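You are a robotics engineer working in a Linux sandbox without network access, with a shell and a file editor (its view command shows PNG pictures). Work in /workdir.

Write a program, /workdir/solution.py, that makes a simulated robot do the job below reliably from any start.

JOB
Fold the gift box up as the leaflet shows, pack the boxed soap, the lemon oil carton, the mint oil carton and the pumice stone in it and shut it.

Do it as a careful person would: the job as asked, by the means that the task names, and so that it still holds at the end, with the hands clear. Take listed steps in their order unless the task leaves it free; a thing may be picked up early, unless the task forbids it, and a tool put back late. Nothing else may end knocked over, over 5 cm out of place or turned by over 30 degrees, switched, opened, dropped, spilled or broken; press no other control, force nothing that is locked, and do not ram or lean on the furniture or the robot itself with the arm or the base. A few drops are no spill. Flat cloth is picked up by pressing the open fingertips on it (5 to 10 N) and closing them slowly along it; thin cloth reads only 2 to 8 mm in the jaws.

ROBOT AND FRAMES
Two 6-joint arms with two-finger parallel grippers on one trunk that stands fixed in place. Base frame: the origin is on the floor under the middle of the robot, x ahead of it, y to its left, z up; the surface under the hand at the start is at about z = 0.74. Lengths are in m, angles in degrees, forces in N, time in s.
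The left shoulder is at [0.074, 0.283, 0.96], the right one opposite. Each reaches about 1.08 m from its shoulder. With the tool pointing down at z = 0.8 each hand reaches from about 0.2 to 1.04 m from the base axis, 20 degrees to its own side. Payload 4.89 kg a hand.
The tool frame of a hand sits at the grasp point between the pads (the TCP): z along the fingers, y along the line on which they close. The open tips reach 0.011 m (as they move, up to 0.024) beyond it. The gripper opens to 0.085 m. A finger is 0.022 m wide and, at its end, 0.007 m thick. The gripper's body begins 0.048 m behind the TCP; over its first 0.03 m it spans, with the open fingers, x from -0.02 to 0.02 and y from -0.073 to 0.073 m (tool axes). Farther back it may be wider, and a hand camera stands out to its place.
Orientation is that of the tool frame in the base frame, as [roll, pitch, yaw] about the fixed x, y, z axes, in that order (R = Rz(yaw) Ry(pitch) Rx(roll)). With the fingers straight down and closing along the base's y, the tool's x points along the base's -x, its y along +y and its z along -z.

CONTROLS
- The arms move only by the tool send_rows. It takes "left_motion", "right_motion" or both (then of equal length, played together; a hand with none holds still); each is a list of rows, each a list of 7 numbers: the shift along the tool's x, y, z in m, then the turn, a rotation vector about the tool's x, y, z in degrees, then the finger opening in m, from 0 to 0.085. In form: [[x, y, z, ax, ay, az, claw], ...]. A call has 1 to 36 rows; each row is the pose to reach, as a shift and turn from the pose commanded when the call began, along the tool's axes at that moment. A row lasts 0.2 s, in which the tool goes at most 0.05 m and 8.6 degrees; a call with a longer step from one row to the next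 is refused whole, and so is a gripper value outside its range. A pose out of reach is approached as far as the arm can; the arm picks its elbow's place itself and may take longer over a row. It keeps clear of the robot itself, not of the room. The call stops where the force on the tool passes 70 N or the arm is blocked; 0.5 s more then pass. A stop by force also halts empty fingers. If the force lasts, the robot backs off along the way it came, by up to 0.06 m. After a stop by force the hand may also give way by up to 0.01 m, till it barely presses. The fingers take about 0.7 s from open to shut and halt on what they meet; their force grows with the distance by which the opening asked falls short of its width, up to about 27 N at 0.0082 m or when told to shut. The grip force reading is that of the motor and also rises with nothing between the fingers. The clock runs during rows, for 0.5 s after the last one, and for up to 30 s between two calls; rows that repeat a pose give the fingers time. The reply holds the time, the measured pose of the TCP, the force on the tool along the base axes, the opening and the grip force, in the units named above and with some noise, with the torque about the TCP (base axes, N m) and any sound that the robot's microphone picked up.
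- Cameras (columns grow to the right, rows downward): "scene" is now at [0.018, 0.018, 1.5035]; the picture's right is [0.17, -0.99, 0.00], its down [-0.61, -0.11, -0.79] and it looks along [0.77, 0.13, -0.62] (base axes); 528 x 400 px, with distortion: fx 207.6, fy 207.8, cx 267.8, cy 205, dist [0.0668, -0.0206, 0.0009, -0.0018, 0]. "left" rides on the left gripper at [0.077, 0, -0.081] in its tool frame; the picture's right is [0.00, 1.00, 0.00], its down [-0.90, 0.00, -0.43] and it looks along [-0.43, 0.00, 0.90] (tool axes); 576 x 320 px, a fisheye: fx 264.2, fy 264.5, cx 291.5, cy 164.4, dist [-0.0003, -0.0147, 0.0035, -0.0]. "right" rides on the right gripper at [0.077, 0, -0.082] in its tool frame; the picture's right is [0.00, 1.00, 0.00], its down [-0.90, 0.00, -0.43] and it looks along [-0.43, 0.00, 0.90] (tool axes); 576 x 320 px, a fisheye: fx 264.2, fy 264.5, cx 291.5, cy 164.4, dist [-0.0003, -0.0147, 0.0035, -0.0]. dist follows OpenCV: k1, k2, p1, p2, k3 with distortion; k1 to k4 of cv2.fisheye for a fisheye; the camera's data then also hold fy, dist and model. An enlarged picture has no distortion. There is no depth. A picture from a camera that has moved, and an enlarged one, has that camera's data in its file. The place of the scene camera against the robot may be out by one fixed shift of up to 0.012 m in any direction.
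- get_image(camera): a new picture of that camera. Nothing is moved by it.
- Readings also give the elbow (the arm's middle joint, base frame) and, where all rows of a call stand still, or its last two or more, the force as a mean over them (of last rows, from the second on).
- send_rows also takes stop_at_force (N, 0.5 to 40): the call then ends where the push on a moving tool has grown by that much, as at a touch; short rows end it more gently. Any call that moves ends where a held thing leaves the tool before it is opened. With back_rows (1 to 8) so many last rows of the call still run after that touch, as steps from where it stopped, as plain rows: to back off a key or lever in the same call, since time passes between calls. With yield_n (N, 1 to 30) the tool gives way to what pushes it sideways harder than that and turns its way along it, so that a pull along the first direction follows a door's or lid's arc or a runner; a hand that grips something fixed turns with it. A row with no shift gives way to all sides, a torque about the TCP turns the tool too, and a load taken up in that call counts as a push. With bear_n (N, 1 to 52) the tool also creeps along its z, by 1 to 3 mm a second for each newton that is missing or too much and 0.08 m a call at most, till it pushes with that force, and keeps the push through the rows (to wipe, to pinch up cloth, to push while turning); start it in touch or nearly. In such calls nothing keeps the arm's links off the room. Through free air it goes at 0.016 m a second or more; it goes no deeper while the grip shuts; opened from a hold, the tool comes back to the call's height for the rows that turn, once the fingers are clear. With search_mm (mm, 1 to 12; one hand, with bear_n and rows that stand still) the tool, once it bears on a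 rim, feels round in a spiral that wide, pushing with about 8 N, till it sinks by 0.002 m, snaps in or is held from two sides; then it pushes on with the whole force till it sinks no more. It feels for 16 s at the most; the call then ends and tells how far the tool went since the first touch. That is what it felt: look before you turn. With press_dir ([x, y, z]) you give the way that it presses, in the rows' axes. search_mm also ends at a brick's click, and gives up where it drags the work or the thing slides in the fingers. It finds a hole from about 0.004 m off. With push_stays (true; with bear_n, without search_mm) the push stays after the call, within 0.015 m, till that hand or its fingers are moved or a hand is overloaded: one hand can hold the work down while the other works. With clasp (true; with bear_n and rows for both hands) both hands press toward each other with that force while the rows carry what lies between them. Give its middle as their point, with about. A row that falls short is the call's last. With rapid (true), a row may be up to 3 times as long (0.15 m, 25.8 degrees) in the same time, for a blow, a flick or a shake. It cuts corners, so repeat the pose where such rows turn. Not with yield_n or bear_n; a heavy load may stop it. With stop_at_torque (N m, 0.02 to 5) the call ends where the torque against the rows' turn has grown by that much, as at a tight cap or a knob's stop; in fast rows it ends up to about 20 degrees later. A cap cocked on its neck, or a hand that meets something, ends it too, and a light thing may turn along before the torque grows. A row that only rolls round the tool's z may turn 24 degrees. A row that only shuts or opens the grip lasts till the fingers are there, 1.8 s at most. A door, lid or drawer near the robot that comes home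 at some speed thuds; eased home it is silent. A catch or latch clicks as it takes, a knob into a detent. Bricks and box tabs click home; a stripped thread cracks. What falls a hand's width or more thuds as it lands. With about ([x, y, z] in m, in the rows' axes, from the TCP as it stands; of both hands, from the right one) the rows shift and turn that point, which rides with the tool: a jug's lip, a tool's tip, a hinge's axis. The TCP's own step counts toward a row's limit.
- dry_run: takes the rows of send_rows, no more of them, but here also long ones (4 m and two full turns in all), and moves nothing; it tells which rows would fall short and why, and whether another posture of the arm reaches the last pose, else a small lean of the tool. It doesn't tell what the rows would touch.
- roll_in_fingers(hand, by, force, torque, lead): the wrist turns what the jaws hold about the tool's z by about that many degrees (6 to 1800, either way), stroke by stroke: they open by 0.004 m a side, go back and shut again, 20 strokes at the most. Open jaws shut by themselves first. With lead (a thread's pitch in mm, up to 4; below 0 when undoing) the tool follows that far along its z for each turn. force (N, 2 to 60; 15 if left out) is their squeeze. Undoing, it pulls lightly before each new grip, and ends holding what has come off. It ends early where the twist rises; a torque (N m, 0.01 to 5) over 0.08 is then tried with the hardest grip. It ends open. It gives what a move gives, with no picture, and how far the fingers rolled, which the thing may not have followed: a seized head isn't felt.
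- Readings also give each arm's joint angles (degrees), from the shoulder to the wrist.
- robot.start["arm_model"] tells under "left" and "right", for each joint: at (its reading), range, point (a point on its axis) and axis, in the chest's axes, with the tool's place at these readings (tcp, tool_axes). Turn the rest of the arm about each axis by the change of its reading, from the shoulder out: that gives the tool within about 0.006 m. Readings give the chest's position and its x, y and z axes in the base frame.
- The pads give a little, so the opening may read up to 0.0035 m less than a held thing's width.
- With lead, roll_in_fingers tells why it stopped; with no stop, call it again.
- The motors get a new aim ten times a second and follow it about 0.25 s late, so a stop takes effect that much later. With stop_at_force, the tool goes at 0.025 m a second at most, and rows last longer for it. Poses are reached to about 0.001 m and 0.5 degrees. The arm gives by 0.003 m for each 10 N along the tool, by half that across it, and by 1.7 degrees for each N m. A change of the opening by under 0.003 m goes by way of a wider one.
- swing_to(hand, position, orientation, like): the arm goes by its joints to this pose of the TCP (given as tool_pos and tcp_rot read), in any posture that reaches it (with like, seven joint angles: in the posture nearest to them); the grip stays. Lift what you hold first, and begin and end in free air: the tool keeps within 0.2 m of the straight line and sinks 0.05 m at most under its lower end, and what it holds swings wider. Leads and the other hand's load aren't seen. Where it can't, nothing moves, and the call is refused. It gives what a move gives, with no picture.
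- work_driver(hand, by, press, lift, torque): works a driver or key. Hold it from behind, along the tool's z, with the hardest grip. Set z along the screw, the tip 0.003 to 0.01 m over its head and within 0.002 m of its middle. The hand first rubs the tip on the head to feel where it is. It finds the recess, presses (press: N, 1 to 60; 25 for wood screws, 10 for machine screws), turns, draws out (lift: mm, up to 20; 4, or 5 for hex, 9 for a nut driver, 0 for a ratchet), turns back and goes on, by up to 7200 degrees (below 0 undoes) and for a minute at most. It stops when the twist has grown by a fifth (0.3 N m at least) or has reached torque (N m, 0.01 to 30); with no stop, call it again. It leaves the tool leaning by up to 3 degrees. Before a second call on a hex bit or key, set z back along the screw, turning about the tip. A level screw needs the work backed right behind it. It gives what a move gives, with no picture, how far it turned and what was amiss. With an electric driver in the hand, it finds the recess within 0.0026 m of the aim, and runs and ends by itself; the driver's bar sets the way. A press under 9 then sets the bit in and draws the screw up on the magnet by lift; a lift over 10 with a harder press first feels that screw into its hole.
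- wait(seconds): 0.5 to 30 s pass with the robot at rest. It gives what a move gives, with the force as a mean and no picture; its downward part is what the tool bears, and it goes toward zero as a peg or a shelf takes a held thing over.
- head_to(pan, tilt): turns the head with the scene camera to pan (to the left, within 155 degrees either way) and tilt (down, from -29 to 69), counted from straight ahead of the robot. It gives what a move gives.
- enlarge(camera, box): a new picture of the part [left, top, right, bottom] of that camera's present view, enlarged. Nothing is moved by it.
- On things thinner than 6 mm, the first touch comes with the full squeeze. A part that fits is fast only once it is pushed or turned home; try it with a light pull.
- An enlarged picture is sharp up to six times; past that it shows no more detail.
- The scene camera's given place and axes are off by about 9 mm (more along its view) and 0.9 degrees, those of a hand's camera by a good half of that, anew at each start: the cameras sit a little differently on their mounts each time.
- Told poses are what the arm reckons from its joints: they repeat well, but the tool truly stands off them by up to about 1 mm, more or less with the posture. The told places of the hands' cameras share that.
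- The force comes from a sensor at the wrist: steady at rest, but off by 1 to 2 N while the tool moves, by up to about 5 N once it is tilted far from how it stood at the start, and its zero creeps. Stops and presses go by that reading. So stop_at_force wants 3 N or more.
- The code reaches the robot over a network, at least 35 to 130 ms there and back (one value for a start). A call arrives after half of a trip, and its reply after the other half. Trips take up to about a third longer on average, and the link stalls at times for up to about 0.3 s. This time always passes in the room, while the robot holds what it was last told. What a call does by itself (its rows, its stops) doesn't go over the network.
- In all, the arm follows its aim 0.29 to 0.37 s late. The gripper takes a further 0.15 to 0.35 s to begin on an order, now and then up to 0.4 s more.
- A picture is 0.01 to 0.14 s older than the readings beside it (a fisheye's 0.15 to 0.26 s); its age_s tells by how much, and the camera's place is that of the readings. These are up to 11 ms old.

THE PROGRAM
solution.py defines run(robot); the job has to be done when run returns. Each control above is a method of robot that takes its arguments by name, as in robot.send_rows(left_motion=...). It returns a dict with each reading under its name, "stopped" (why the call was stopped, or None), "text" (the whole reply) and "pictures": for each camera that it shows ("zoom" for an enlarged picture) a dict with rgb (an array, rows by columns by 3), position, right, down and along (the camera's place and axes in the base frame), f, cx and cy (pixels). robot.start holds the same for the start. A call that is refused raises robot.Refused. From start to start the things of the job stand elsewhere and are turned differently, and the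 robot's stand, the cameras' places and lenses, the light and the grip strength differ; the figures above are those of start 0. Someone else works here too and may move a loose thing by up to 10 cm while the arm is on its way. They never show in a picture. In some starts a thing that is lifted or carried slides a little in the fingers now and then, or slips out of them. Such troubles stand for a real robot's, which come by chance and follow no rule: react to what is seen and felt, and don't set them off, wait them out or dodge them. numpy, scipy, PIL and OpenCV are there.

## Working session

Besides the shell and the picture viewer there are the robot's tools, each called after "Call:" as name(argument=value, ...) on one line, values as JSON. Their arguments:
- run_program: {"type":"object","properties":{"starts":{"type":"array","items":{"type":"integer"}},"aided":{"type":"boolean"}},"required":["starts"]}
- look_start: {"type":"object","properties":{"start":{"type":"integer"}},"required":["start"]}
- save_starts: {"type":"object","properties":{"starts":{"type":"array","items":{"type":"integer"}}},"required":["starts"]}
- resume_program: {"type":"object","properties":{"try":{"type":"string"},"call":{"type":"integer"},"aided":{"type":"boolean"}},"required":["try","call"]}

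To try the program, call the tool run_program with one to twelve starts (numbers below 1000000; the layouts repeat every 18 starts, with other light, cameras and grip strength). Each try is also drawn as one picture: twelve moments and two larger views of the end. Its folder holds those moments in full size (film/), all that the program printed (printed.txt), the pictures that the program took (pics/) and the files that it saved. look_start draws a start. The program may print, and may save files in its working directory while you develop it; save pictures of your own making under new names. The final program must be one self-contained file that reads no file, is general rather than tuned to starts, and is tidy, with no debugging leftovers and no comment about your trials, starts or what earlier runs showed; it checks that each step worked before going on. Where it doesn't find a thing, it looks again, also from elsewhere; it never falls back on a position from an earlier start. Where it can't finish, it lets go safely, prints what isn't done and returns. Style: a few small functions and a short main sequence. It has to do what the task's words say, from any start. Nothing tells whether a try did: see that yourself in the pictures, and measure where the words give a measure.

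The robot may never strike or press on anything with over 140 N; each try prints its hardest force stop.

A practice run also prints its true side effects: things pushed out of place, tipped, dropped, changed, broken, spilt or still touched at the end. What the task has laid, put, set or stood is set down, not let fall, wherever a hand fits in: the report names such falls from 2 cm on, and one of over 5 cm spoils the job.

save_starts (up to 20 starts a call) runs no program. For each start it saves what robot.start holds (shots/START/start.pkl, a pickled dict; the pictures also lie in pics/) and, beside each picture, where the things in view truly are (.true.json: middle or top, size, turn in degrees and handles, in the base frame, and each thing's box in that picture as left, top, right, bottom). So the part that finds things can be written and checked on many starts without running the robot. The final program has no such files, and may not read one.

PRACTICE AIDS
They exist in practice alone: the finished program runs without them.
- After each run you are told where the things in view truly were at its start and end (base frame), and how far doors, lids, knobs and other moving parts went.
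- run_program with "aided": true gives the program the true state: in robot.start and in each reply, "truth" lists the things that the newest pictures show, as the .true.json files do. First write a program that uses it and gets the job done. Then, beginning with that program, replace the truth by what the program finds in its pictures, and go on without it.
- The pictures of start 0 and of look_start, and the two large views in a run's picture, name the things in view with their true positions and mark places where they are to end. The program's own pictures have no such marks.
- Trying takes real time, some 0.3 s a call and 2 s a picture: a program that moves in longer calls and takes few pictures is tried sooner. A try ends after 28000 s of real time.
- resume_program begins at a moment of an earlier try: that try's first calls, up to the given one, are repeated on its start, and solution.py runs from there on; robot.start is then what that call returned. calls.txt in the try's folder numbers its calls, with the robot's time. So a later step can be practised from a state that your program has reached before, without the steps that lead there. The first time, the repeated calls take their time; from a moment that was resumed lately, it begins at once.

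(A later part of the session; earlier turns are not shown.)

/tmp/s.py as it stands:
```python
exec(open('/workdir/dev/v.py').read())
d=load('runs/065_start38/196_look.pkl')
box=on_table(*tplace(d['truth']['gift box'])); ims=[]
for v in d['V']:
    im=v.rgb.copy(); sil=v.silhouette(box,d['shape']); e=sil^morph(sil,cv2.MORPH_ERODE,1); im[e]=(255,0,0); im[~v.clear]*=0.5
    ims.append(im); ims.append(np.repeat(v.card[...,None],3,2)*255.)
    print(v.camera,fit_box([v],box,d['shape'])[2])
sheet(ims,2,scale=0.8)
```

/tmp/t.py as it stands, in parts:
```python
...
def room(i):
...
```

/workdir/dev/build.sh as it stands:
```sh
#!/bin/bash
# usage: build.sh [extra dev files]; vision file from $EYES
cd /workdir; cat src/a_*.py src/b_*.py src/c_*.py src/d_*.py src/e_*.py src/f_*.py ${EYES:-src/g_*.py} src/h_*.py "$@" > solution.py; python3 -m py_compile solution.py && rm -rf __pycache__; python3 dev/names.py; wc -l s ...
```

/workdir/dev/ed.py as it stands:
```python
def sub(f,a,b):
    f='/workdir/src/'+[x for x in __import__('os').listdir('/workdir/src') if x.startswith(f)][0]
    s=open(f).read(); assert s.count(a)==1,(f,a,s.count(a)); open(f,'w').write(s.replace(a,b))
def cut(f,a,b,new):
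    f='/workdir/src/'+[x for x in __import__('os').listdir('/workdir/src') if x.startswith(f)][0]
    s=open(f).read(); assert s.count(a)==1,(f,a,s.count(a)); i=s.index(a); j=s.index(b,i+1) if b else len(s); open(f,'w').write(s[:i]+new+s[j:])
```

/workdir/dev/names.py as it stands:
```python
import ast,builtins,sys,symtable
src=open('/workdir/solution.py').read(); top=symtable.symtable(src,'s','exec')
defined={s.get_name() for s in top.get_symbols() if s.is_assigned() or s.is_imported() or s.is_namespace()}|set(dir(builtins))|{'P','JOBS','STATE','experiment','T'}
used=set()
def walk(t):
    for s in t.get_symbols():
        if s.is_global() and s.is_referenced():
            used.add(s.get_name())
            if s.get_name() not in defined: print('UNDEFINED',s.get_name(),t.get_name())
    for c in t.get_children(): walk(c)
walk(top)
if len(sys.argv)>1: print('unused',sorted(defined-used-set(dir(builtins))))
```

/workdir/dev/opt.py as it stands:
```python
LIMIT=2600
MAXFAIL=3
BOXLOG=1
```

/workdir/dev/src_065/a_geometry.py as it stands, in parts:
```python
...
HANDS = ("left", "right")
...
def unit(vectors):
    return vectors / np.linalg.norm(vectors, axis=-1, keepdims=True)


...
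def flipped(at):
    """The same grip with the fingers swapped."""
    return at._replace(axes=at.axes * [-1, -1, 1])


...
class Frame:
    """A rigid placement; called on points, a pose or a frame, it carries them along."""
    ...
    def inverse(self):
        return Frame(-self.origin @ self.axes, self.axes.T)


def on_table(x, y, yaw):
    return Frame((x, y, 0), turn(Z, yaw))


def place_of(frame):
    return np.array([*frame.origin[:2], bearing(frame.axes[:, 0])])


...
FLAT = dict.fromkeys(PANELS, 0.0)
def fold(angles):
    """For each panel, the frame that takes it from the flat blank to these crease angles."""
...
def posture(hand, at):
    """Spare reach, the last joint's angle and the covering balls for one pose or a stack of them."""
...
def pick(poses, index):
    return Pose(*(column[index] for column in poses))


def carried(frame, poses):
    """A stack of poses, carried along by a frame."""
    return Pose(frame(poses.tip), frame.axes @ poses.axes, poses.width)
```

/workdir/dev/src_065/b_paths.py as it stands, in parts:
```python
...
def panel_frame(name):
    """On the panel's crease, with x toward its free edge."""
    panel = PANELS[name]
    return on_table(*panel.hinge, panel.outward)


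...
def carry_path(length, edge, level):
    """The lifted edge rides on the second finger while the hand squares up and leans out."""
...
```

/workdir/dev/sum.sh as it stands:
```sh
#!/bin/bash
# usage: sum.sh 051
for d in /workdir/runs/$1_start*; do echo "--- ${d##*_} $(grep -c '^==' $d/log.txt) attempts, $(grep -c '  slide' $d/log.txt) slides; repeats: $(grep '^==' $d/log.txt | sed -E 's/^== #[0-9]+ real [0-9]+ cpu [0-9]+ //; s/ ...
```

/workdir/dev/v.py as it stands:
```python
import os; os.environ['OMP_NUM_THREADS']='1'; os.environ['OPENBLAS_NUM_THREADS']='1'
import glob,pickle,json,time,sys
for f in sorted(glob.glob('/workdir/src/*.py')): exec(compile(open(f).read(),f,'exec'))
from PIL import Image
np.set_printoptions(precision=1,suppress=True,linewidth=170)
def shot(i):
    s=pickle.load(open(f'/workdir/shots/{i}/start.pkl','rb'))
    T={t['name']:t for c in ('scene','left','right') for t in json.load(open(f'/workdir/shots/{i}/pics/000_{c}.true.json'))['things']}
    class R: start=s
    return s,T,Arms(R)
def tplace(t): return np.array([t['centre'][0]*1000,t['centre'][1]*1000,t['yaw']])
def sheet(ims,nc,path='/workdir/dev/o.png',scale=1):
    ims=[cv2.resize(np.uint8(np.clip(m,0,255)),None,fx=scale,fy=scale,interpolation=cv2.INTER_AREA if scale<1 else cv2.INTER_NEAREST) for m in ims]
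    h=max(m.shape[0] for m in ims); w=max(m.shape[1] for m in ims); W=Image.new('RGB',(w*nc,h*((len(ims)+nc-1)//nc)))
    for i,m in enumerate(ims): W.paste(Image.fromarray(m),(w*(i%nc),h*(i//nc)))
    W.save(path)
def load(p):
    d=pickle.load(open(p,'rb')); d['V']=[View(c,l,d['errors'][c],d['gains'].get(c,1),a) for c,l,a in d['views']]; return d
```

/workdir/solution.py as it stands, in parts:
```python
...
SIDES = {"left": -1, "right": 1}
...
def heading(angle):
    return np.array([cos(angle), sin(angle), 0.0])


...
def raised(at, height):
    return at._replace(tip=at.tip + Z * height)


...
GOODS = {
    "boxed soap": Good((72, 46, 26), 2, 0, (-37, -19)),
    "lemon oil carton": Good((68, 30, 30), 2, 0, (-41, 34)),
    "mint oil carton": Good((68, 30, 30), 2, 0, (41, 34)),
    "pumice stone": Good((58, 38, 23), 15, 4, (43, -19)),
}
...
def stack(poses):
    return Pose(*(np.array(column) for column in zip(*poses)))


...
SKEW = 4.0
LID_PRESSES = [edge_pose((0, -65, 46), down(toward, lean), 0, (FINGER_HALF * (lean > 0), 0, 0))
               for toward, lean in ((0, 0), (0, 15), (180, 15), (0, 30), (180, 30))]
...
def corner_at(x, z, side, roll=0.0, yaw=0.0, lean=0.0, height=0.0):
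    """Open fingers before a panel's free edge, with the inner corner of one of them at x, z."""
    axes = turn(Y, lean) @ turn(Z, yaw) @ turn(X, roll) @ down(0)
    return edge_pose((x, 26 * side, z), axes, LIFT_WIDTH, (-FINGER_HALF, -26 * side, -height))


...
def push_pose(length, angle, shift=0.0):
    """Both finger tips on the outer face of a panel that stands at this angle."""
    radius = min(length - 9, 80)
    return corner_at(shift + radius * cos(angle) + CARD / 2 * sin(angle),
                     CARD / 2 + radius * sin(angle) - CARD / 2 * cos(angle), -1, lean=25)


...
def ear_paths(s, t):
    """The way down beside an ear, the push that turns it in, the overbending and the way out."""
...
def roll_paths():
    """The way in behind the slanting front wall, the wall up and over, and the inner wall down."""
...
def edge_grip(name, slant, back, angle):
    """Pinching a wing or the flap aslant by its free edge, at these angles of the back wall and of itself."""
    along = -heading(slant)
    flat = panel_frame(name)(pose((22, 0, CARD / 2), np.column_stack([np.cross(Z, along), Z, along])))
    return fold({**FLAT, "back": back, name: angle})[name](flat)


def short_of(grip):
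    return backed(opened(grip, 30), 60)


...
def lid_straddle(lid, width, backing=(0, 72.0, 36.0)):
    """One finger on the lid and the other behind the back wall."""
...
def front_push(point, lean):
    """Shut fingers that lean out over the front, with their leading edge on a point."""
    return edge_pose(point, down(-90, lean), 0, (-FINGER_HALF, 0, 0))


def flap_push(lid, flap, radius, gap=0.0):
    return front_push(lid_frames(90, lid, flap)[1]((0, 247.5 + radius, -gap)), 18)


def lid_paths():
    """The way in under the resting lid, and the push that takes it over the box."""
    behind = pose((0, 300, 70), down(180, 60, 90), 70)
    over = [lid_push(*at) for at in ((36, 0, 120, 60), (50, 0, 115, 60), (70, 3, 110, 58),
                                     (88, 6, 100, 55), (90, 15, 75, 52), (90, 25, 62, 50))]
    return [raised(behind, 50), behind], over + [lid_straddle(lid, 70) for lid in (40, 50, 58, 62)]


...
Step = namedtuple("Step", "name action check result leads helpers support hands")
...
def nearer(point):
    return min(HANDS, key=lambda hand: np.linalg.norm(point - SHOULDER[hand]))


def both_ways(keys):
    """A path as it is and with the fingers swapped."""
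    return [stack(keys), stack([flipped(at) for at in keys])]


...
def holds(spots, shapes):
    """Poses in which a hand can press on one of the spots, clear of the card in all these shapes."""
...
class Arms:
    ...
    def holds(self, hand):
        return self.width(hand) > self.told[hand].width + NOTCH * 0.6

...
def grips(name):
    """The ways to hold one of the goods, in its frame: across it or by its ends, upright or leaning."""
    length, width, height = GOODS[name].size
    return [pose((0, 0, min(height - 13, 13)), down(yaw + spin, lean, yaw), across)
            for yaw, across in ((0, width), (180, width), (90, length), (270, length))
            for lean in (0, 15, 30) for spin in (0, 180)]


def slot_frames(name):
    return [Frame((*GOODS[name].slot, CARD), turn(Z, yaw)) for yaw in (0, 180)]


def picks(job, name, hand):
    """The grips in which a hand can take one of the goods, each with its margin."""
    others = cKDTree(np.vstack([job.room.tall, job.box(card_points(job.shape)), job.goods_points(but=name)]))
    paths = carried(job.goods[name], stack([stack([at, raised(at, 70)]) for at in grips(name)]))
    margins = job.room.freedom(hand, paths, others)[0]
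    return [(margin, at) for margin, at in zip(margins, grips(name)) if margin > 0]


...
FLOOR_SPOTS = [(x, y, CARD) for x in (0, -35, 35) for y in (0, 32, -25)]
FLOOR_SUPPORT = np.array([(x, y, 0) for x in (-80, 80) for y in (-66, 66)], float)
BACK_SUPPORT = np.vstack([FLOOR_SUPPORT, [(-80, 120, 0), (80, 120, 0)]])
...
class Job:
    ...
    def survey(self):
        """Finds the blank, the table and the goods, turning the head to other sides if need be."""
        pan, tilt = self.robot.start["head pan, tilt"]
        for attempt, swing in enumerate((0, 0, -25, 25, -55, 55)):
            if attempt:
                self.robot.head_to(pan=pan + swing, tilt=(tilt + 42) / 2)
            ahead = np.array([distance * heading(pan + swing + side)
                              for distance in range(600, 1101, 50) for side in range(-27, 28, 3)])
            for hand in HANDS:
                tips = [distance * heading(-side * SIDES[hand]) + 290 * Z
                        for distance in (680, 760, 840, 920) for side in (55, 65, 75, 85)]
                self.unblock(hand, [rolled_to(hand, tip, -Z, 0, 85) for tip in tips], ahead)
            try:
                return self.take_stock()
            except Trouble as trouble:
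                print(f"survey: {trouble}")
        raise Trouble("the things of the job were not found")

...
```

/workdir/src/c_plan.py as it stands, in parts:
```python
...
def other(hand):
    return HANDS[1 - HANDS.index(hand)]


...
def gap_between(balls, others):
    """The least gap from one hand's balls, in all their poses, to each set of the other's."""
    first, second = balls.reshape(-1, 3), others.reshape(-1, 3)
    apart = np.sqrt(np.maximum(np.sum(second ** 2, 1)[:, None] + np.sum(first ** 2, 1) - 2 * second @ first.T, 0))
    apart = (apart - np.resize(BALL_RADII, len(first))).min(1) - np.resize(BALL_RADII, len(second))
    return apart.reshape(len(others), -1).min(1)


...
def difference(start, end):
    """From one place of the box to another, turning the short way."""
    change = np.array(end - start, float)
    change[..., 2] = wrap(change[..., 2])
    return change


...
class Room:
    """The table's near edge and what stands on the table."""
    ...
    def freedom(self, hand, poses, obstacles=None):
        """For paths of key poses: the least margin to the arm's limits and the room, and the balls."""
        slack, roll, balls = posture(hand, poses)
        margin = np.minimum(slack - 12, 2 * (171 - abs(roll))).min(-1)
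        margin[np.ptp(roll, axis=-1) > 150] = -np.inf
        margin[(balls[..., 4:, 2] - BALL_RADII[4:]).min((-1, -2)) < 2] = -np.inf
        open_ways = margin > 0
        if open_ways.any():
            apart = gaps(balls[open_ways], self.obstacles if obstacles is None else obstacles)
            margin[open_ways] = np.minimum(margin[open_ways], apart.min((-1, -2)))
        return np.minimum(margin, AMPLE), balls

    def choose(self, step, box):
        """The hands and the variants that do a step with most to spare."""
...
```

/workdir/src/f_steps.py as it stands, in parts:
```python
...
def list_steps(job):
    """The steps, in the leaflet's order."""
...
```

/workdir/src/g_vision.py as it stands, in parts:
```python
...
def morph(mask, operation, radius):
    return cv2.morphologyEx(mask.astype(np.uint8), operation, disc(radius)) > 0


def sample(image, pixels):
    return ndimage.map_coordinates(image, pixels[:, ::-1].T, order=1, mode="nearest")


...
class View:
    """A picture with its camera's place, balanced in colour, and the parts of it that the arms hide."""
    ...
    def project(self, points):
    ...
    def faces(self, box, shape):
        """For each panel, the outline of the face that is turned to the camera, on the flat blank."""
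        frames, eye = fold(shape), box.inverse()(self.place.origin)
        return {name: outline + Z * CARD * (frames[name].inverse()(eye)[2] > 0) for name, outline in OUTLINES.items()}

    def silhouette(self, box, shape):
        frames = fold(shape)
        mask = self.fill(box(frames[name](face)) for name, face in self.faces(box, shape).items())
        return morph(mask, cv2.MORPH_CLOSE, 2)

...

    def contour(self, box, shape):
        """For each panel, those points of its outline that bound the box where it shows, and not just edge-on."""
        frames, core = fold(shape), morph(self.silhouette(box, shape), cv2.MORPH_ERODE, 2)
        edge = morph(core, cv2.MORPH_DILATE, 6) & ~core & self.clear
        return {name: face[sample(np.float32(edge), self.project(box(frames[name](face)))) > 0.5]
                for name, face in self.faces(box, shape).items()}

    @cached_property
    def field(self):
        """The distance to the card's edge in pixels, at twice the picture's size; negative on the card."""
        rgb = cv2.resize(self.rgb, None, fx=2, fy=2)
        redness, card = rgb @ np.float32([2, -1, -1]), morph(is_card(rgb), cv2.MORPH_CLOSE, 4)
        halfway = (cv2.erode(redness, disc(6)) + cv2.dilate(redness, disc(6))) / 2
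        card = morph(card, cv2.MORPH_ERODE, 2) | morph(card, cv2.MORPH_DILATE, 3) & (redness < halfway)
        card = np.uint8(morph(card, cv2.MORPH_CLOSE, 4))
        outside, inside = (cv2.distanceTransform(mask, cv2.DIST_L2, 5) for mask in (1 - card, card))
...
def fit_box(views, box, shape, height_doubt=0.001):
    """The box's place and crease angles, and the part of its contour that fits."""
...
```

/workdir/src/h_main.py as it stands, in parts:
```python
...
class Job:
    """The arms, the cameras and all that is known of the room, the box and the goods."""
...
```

View /workdir/dev/o.png

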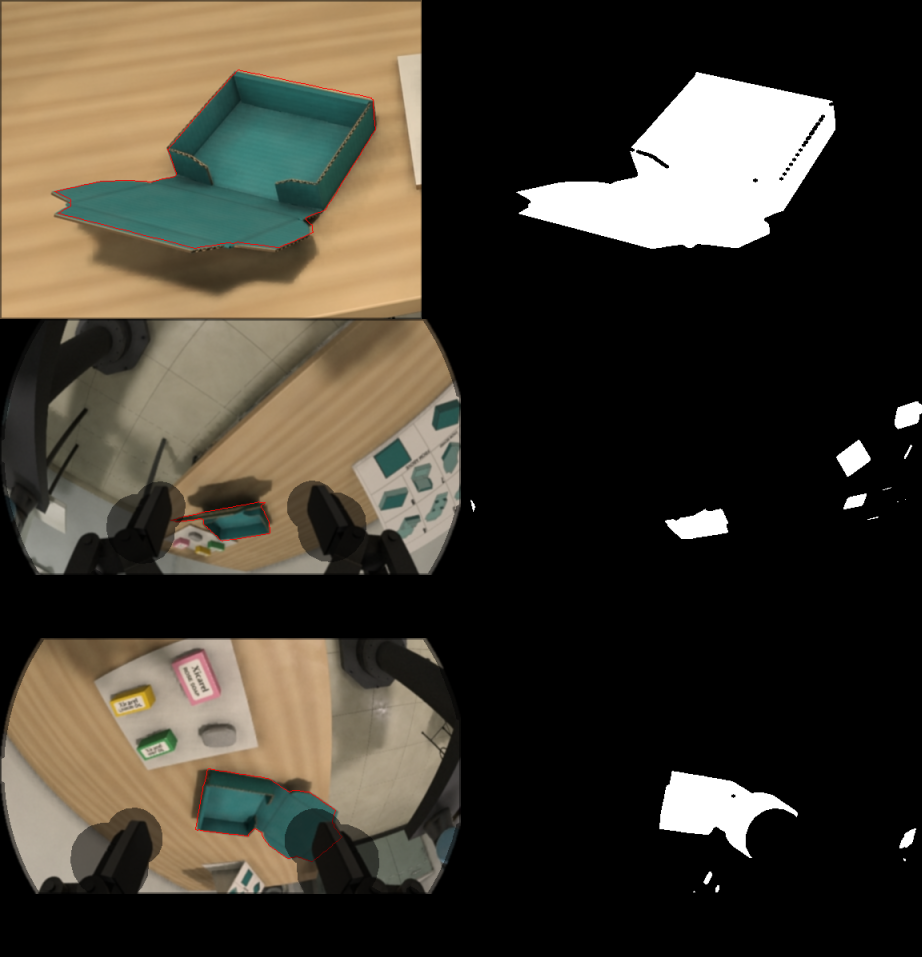

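```bash
cd /workdir; cat > /tmp/r.py <<'EOF'
exec(open('/workdir/dev/v.py').read())
TN={'front':'front wall','rim':'wall top','inner':'inner wall','back':'back wall','lid':'lid','flap':'lid flap'}
for s in HANDS: TN.update({f'{s} side':f'{s} side',f'{s} wing':f'{s} lid wing'})
def make(graze,only):
    def contour(self, box, shape):
        frames, edge = fold(shape), ~morph(self.silhouette(box, shape), cv2.MORPH_ERODE, 2) & self.clear
        eye=box.inverse()(self.place.origin); out={}
        for name, face in self.faces(box, shape).items():
            sight=unit(frames[name].inverse()(eye)-face.mean(0))
            if abs(sight[2])>graze or (only and not any(k in name for k in ('lid','flap','wing')) and name!='back'):
                out[name]=face[sample(np.float32(edge), self.project(box(frames[name](face)))) > 0.5]
        return out
    return contour
V={'morph':View.contour,'orig':make(-1,0),'all.15':make(.15,0),'lid.15':make(.15,1)}
ps=sorted(glob.glob('runs/065_start*/*_look.pkl'))
ps=ps[::3]+['runs/065_start38/196_look.pkl','runs/065_start27/222_look.pkl']
R={k:[] for k in V}; A={k:[] for k in V}
for p in ps:
    d=load(p); t=tplace(d['truth']['gift box'])
    for k,c in V.items():
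        View.contour=c
        b,s,f=fit_box(d['V'],on_table(*d['box']),d['shape']); e=difference(t,place_of(b))
        R[k].append((f,np.hypot(*e[:2]),abs(e[2])))
        A[k]+=[abs(s[n]-d['truth']['gift box '+TN[n]]['now']) for n in (d['before'] or {}) if n in TN and n not in ('rim','inner') and 'gift box '+TN[n] in d['truth']]
np.set_printoptions(precision=2)
for k in V: r=np.array(R[k]); print(k,len(r),r.mean(0),r.max(0),np.sort(r[:,0])[:5],r[-2:,0],'ang',np.mean(A[k]).round(2),np.sort(A[k])[-4:])
EOF
time python3 /tmp/r.py; cat /tmp/plan.txt
```

```text
morph 78 [0.95 1.75 0.3 ] [1.   3.31 0.89] [0.74 0.83 0.84 0.86 0.87] [0.74 0.91] ang 1.22 [3.27 4.17 5.03 6.74]
orig 78 [0.95 1.75 0.3 ] [1.   3.31 0.89] [0.74 0.8  0.8  0.83 0.84] [0.74 0.8 ] ang 1.22 [3.27 4.17 5.03 6.74]
all.15 78 [0.96 1.73 0.29] [1.   3.31 0.97] [0.84 0.88 0.89 0.89 0.89] [0.9  0.96] ang 1.18 [3.27 3.95 5.03 5.61]
lid.15 78 [0.95 1.75 0.3 ] [1.   3.31 0.95] [0.83 0.84 0.86 0.87 0.88] [0.89 0.96] ang 1.2 [3.27 4.17 5.03 5.58]
062_start36 L0 51s [ftrs x1 gap59 9st m10 @682,229,-15] [ftrw x1 gap99 8st m30 @702,229,15]
060_start37 L1 68s [ftls x3 gap21 9st m20 @660,225,0] [ftlw x1 gap68 1st m30 @700,225,0] [ftrw x1 gap72 8st m30 @700,150,30]
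062_start38 L2 91s [ftrs x3 gap29 8st m23 @682,170,-120] [ftlw x2 gap57 7st m22 @822,95,60] [stb x1 gap36 2st m30 @761,70,30]
062_start39 L3 47s [ftrs x2 gap6 6st m15 @756,275,-105] [rtiwi x1 gap33 2st m20 @776,200,-60] [ftlw x3 gap24 6st m17 @816,200,60] [ptps x2 gap29 3st m30 @776,200,0]
062_start40 L4 101s [ftrs x1 gap74 8st m23 @685,275,-60] [ftlw x1 gap99 9st m20 @705,250,15]
062_start41 L5 74s [ftrs x2 gap26 8st m23 @683,275,-60] [ftlw x1 gap99 9st m18 @703,250,15]
real	1m49.202s
user	1m5.733s
sys	0m0.831s
```

```bash
cd /workdir; pkill -f plan_check; python3 - <<'EOF'
exec(open('/workdir/dev/ed.py').read())
cut('g','    def contour','    @cached_property','''    def contour(self, box, shape):
        """For each panel not seen edge-on, the points of its outline that bound the box where that is in sight."""
        frames, edge = fold(shape), ~morph(self.silhouette(box, shape), cv2.MORPH_ERODE, 2) & self.clear
        eye = box.inverse()(self.place.origin)
        return {name: face[sample(np.float32(edge), self.project(box(frames[name](face)))) > 0.5]
                for name, face in self.faces(box, shape).items()
                if abs(unit(frames[name].inverse()(eye) - face.mean(0))[2]) > 0.15}

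''')
EOF
cat > /tmp/q3.py <<'EOF'
exec(open('/workdir/dev/v.py').read())
S=pickle.load(open('/workdir/runs/065_start40/041_state.pkl','rb'))
job=Job.__new__(Job); job.room=Room(*S['room']); job.box=on_table(*S['box']); job.shape=dict(FLAT); job.goods={n:Frame(*g) for n,g in S['goods'].items()}
steps=list_steps(job); print(S['box'])
for pl in (S['box'],(685,225,-15),(665,225,-15),(665,250,0),(685,250,-15),(685,200,-15),(675,250,-15)):
  for s,nm,L in ((steps[1],'right side',43.3),(steps[6],'front',92)):
    box=on_table(*pl); c=job.room.choose(s,box); F=box(panel_frame(nm)); 
    if c.margin<=0: print(pl,nm,'none'); continue
    hb=posture(other(c.hand),carried(box,pick(s.helpers,c.helper))).balls; out=[]
    for at in carry_path(L,L,0)[3:9]:
        sl,ro,b=posture(c.hand,F(flipped(at) if c.lead else at)); out.append('%.0f/%.0f'%(sl,gap_between(b[None],hb[None])[0]))
    print(np.round(pl),nm,'%.0f'%c.margin,c.hand,out)
EOF
python3 /tmp/q3.py
```

```text
[684.3 225.5 -14.9]
[684. 226. -15.] right side 6 left ['52/43', '33/51', '18/57', '20/56', '21/55', '23/53']
[684. 226. -15.] front 25 right ['235/91', '230/96', '227/99', '234/96', '245/94', '255/91']
[685 225 -15] right side 6 left ['52/43', '32/51', '18/57', '19/56', '20/55', '22/53']
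[685 225 -15] front 26 right ['235/91', '231/96', '228/99', '234/96', '245/94', '255/91']
[665 225 -15] right side 6 left ['71/43', '51/51', '36/57', '38/56', '39/55', '41/53']
[665 225 -15] front 6 right ['215/81', '211/87', '208/91', '214/90', '225/85', '236/80']
[665 250   0] right side 20 left ['74/65', '55/43', '41/22', '43/26', '47/32', '51/39']
[665 250   0] front 20 right ['222/91', '231/96', '237/99', '232/96', '223/94', '213/91']
[685 250 -15] right side 14 left ['60/40', '41/36', '26/16', '27/20', '28/21', '30/24']
[685 250 -15] front 26 right ['235/91', '231/96', '228/99', '234/96', '245/94', '240/91']
(685, 200, -15) right side none
[685 200 -15] front 26 right ['235/91', '231/96', '228/99', '234/96', '245/94', '256/91']
[675 250 -15] right side 16 left ['70/45', '50/44', '36/28', '37/30', '38/32', '40/35']
[675 250 -15] front 16 right ['225/91', '221/96', '218/99', '224/96', '235/94', '246/91']
```

```bash
cd /workdir; python3 - <<'EOF'
exec(open('/workdir/dev/ed.py').read())
sub('c','slack - 12','slack - 7')
EOF
dev/build.sh dev/opt.py dev/trace.py; python3 /tmp/s.py; timeout 575 python3 dev/plan_check.py
```

```text
1889 solution.py
scene 0.9695121951219512
left 0.8
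right 0.9794520547945206
062_start36 L0 49s [ftrs x1 gap59 9st m14 @682,229,-15] [ftrw x1 gap99 8st m30 @702,229,15]
060_start37 L1 55s [ftls x3 gap21 10st m10 @680,225,0] [ftrw x1 gap72 8st m30 @700,150,30]
062_start38 L2 49s [ftrs x1 gap43 9st m11 @682,220,-15] [ftrw x1 gap99 8st m30 @702,195,30]
062_start39 L3 26s [ftrs x2 gap6 7st m10 @756,250,-105] [rtbw x2 gap43 7st m11 @816,225,60] [ptps x1 gap36 3st m30 @776,200,0]
062_start40 L4 71s [ftrs x1 gap99 9st m11 @685,225,-15] [ftrw x1 gap99 8st m30 @705,225,15]
062_start41 L5 55s [ftrs x1 gap34 9st m13 @683,225,-15] [ftrw x1 gap99 8st m30 @703,200,30]
062_start42 L6 68s [ftrs x1 gap69 9st m11 @685,225,-15] [ftrw x1 gap99 8st m30 @705,200,30]
051_start25 L7 72s [ftrs x1 gap36 9st m10 @685,225,-15] [ftrw x1 gap75 8st m25 @705,125,30]
051_start26 L8 49s [ftrbe x2 gap34 15st m21 @718,225,15]
062_start45 L9 48s [ftls x1 gap40 9st m24 @690,-277,-120] [ftlw x1 gap50 7st m21 @829,-169,120] [stb x1 gap99 2st m30 @812,-186,-180]
062_start28 L10 50s [ftrs x3 gap21 8st m15 @704,325,-180] [ftlw x1 gap48 9st m18 @724,200,15]
051_start29 L11 25s [rtbw x2 gap32 10st m16 @703,275,15]
051_start30 L12 77s [ftrs x1 gap79 9st m14 @680,225,-15] [ftrw x1 gap99 8st m30 @700,225,15]
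060_start49 L13 81s [ftrs x1 gap20 8st m20 @679,225,-60] [ftlw x2 gap32 2st m16 @659,0,90] [ftf x2 gap17 7st m30 @699,125,30]
062_start50 L14 38s [ftrs x1 gap56 9st m12 @682,221,-15] [ftrw x1 gap99 8st m30 @702,196,30]
059_start51 L15 48s [ftrs x2 gap30 9st m14 @683,230,-15] [ftrw x1 gap99 8st m30 @703,230,15]
062_start34 L16 50s [ftls x3 gap32 10st m11 @682,229,-15] [ftrw x1 gap99 8st m21 @702,129,30]
062_start35 L17 58s [ftrs x1 gap70 8st m24 @681,275,0] [ftlw x1 gap99 9st m18 @701,275,15]
```

```bash
cd /workdir; dev/build.sh; python3 dev/names.py u; awk 'length>120{print FILENAME": "FNR": "length}' src/*.py; grep -n '#' solution.py | grep -v -- '-----' ; sed -n '/^def list_steps/,/^# ----/p' solution.py; python3 -m pyflakes solution.py 2>&1 | head
```

```text
1802 solution.py
unused ['JOBS', 'P', 'STATE', 'T', 'dots', 'experiment', 'run']
33:# A hand's pose: the middle between its finger tips, its axes and its opening.
225:# Balls that cover a hand and its wrist: x, y, z from the TCP and the radius.
444:# One step of the job.  `leads` and `helpers` list the ways the two hands can do it, each as a
445:# stack of key poses; `support` are the points of the box that have to rest on the table.
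1463:    # The table's front face shows as a strip before its edge.
def list_steps(job):
    """The steps, in the leaflet's order."""
    steps, shape = [], dict(FLAT)

    def add(name, action, check, result, leads, passing=None, helpers=None, support=FLOOR_SUPPORT, hands=HANDS):
        if passing:
            helpers = holds(FLOOR_SPOTS, [shape, {**shape, **passing}, {**shape, **result}])
        shape.update(result)
        steps.append(Step(name, action, check, result, stack(leads), helpers, support, hands))

    def add_crease(name, length, top, push, rest, least):
        start = corner_at(length + 8, 0, 1, yaw=SKEW)
        keys = [raised(start, 75), start, *carry_path(length, length, 0)[5::5], push_pose(length, top)]
        add(f"fold the {name}", partial(crease, name, length, top, *push), partial(stands, name, least), {name: rest},
            both_ways([panel_frame(name)(at) for at in keys]), {name: top})

    def add_edge(name, slants, strokes, rest, least):
        tops, _, ends = zip(*strokes)
        paths = [[edge_grip(name, slant, shape["back"], angle) for slant, start, top in zip(way, (0, *ends), tops)
                  for angle in np.linspace(start, top, 4)] for way in slants]
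        add(f"fold the {name}", partial(fold_edge, name, slants, strokes), partial(stands, name, least), {name: rest},
            [way for path in paths for way in both_ways([short_of(path[0]), *path])], {name: tops[-1]})

    for side in HANDS:
        add_crease(f"{side} side", 43.3, 143, (11, 13), 86, 78)
    for (s, side), (t, end) in itertools.product(((1, "right"), (-1, "left")), ((-1, "front"), (1, "back"))):
        approach, push, bend, _ = ear_paths(s, t)
        name = f"{side} {end} ear"
        add(f"fold the {name}", partial(fold_ear, s, t), partial(stands, name, 65), {name: 86},
            both_ways([*approach, push[-1], bend[3], bend[-1]]), {name: 150})
    add_crease("front", 92, 92, (0, 0), 45, 30)
    approach, rise, over, lower = roll_paths()
    add("roll the inner wall in", roll_in, is_locked,
        {"front": 89, "rim": 86, "inner": 93, "left side": 89, "right side": 89},
        both_ways([approach[0], rise[-1], over[-1], lower[2], lower[-1]]), {"front": 90, "rim": 80})
    wall_grips = [partial(wall_grip, s, lean) for lean in (45, 30, 60) for s in (-1, 1)]
    add("raise the back wall", partial(raise_back, wall_grips), partial(stands, "back", 28), {"back": 39},
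        [way for grip in wall_grips for way in both_ways([short_of(grip(0)), *map(grip, (0, 30, 60, 90))])],
        support=BACK_SUPPORT)
    for side, s in SIDES.items():
        add_edge(f"{side} wing", [(s * first, s * second) for second in (10, 22) for first in (30, 45, 60)],
                 [(100, 1, 55), (148, 6, 89)], 87, 80)
    add_edge("flap", [(0,), (30,), (-30,), (45,), (-45,)], [(95, 2, 55)], 50, 35)
    for name in GOODS:
        hand = nearer(job.goods[name].origin)
        leads = [stack([slot(raised(grip, height)) for height in (0, 70)])
                 for grip in [at for _, at in picks(job, name, hand)] or grips(name) for slot in slot_frames(name)]
        add(f"pack the {name}", partial(pack, name), partial(is_packed, name), {}, leads, hands=[hand])
    approach, over = lid_paths()
    closed = {"back": 88, "lid": 92, "flap": 86}
    add("shut the box", shut, partial(is_shut, 166), closed,
        both_ways([*approach, over[2], over[5], lid_straddle(90, 61)]),
        helpers=stack(both_ways([front_push((0, -74, 38), 35), flap_push(60, 35, 29, 20), flap_push(80, 108, 16)])))
    add("press the lid home", press_lid, partial(is_shut, 176.5), closed,
        [way for at in LID_PRESSES for way in both_ways([raised(at, 60), at])])
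    return steps


# ---------------------------------------------------------------- seeing
python3.13: No module named pyflakes
```

```bash
cd /workdir; dev/sum.sh 065 0 | cut -c1-150; cat > /tmp/dump.py <<'EOF'
exec(open('/workdir/dev/v.py').read())
import hashlib
S=pickle.load(open('/workdir/runs/065_start40/041_state.pkl','rb'))
job=Job.__new__(Job); job.room=Room(*S['room']); job.box=on_table(*S['box']); job.shape=dict(FLAT); job.goods={n:Frame(*g) for n,g in S['goods'].items()}
import re
print(hashlib.md5(re.sub(r'0x[0-9a-f]+','',repr([(s.name,s.action,s.check,s.result,[a.tolist() for a in s.leads],s.helpers and [a.tolist() for a in s.helpers],s.support.tolist(),s.hands) for s in list_steps(job)])).encode()).hexdigest())
EOF
python3 /tmp/dump.py; cat > /tmp/e3.py <<'EOF'
exec(open('/workdir/dev/ed.py').read())
cut('f','def list_steps',None,'''class Steps(list):
    """Steps in their order, and the shape that they leave the box in."""

    def __init__(self):
        super().__init__()
        self.shape = dict(FLAT)

    def add(self, name, action, check, result, leads, passing=None, helpers=None, support=FLOOR_SUPPORT, hands=HANDS):
        """With the crease angles that a step is `passing` through, the other hand pins the floor clear of them."""
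        if passing:
            helpers = holds(FLOOR_SPOTS, [self.shape, {**self.shape, **passing}, {**self.shape, **result}])
        self.shape.update(result)
        self.append(Step(name, action, check, result, stack(leads), helpers, support, hands))

    def add_fold(self, name, action, leads, top, rest, least):
        """A fold that is bent to `top`, springs back to about `rest` and has to keep at `least`."""
        self.add(f"fold the {name}", action, partial(stands, name, least), {name: rest}, leads, {name: top})

    def add_crease(self, name, length, top, push, rest, least):
        start = corner_at(length + 8, 0, 1, yaw=SKEW)
        keys = [raised(start, 75), start, *carry_path(length, length, 0)[5::5], push_pose(length, top)]
        leads = both_ways([panel_frame(name)(at) for at in keys])
        self.add_fold(name, partial(crease, name, length, top, *push), leads, top, rest, least)

    def add_edge(self, name, slants, strokes, rest, least):
        tops, _, ends = zip(*strokes)
        paths = [[edge_grip(name, slant, self.shape["back"], angle) for slant, start, top in zip(way, (0, *ends), tops)
                  for angle in np.linspace(start, top, 4)] for way in slants]
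        leads = [way for path in paths for way in both_ways([short_of(path[0]), *path])]
        self.add_fold(name, partial(fold_edge, name, slants, strokes), leads, tops[-1], rest, least)


def add_tray(steps):
    for side in HANDS:
        steps.add_crease(f"{side} side", 43.3, 143, (11, 13), 86, 78)
    for (s, side), (t, end) in itertools.product(((1, "right"), (-1, "left")), ((-1, "front"), (1, "back"))):
        approach, push, bend, _ = ear_paths(s, t)
        leads = both_ways([*approach, push[-1], bend[3], bend[-1]])
        steps.add_fold(f"{side} {end} ear", partial(fold_ear, s, t), leads, 150, 86, 65)
    steps.add_crease("front", 92, 92, (0, 0), 45, 30)
    approach, rise, over, lower = roll_paths()
    steps.add("roll the inner wall in", roll_in, is_locked,
              {"front": 89, "rim": 86, "inner": 93, "left side": 89, "right side": 89},
              both_ways([approach[0], rise[-1], over[-1], lower[2], lower[-1]]), {"front": 90, "rim": 80})


def add_lid(steps):
    wall_grips = [partial(wall_grip, s, lean) for lean in (45, 30, 60) for s in (-1, 1)]
    leads = [way for grip in wall_grips for way in both_ways([short_of(grip(0)), *map(grip, (0, 30, 60, 90))])]
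    steps.add("raise the back wall", partial(raise_back, wall_grips), partial(stands, "back", 28), {"back": 39},
              leads, support=BACK_SUPPORT)
    for side, s in SIDES.items():
        slants = [(s * first, s * second) for second in (10, 22) for first in (30, 45, 60)]
        steps.add_edge(f"{side} wing", slants, [(100, 1, 55), (148, 6, 89)], 87, 80)
    steps.add_edge("flap", [(0,), (30,), (-30,), (45,), (-45,)], [(95, 2, 55)], 50, 35)


def add_packing(steps, job):
    for name in GOODS:
        hand = nearer(job.goods[name].origin)
        leads = [stack([slot(raised(grip, height)) for height in (0, 70)])
                 for grip in [at for _, at in picks(job, name, hand)] or grips(name) for slot in slot_frames(name)]
        steps.add(f"pack the {name}", partial(pack, name), partial(is_packed, name), {}, leads, hands=[hand])


def add_shutting(steps):
    approach, over = lid_paths()
    closed = {"back": 88, "lid": 92, "flap": 86}
    tucks = both_ways([front_push((0, -74, 38), 35), flap_push(60, 35, 29, 20), flap_push(80, 108, 16)])
    steps.add("shut the box", shut, partial(is_shut, 166), closed,
              both_ways([*approach, over[2], over[5], lid_straddle(90, 61)]), helpers=stack(tucks))
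    steps.add("press the lid home", press_lid, partial(is_shut, 176.5), closed,
              [way for at in LID_PRESSES for way in both_ways([raised(at, 60), at])])


def list_steps(job):
    """The steps, in the leaflet's order."""
    steps = Steps()
    add_tray(steps)
    add_lid(steps)
    add_packing(steps, job)
    add_shutting(steps)
    return steps
''')
sub('h','''        for attempt, swing in enumerate((0, 0, -25, 25, -55, 55)):
            if attempt:
                self.robot.head_to(pan=pan + swing, tilt=(tilt + 42) / 2)
            ahead = np.array([distance * heading(pan + swing + side)''','''        for attempt, aside in enumerate((0, 0, -25, 25, -55, 55)):
            if attempt:
                self.robot.head_to(pan=pan + aside, tilt=(tilt + 42) / 2)
            ahead = np.array([distance * heading(pan + aside + side)''')
EOF
python3 /tmp/e3.py; python3 /tmp/dump.py; dev/build.sh; awk 'length>120{print FILENAME": "FNR": "length}' src/*.py; rm -rf dev/src_066; cp -r src dev/src_066; cp solution.py dev/final_066.py
```

```text
--- start24 17 attempts, 8 slides; repeats: 
--- start25 18 attempts, 2 slides; repeats: 
--- start27 10 attempts, 5 slides; repeats: 
--- start29 18 attempts, 2 slides; repeats: 
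--- start30 18 attempts, 2 slides; repeats: 
--- start34 6 attempts, 6 slides; repeats:  5 fold the right side;
--- start35 18 attempts, 3 slides; repeats: 
--- start38 19 attempts, 4 slides; repeats:  2 pack the mint oil carton;
--- start39 19 attempts, 8 slides; repeats:  2 fold the left side;
--- start40 19 attempts, 2 slides; repeats:  2 pack the mint oil carton;
--- start41 18 attempts, 2 slides; repeats: 
--- start49 1 attempts, 0 slides; repeats: 
c144e7fc4e61f06abf1904198646f7f7
c144e7fc4e61f06abf1904198646f7f7
1829 solution.py
```

```bash
cd /workdir && cmp solution.py dev/final_066.py && wc solution.py && python3 -c "import ast;ast.parse(open('solution.py').read())"
```

```text
 1829 10419 85419 solution.py
```

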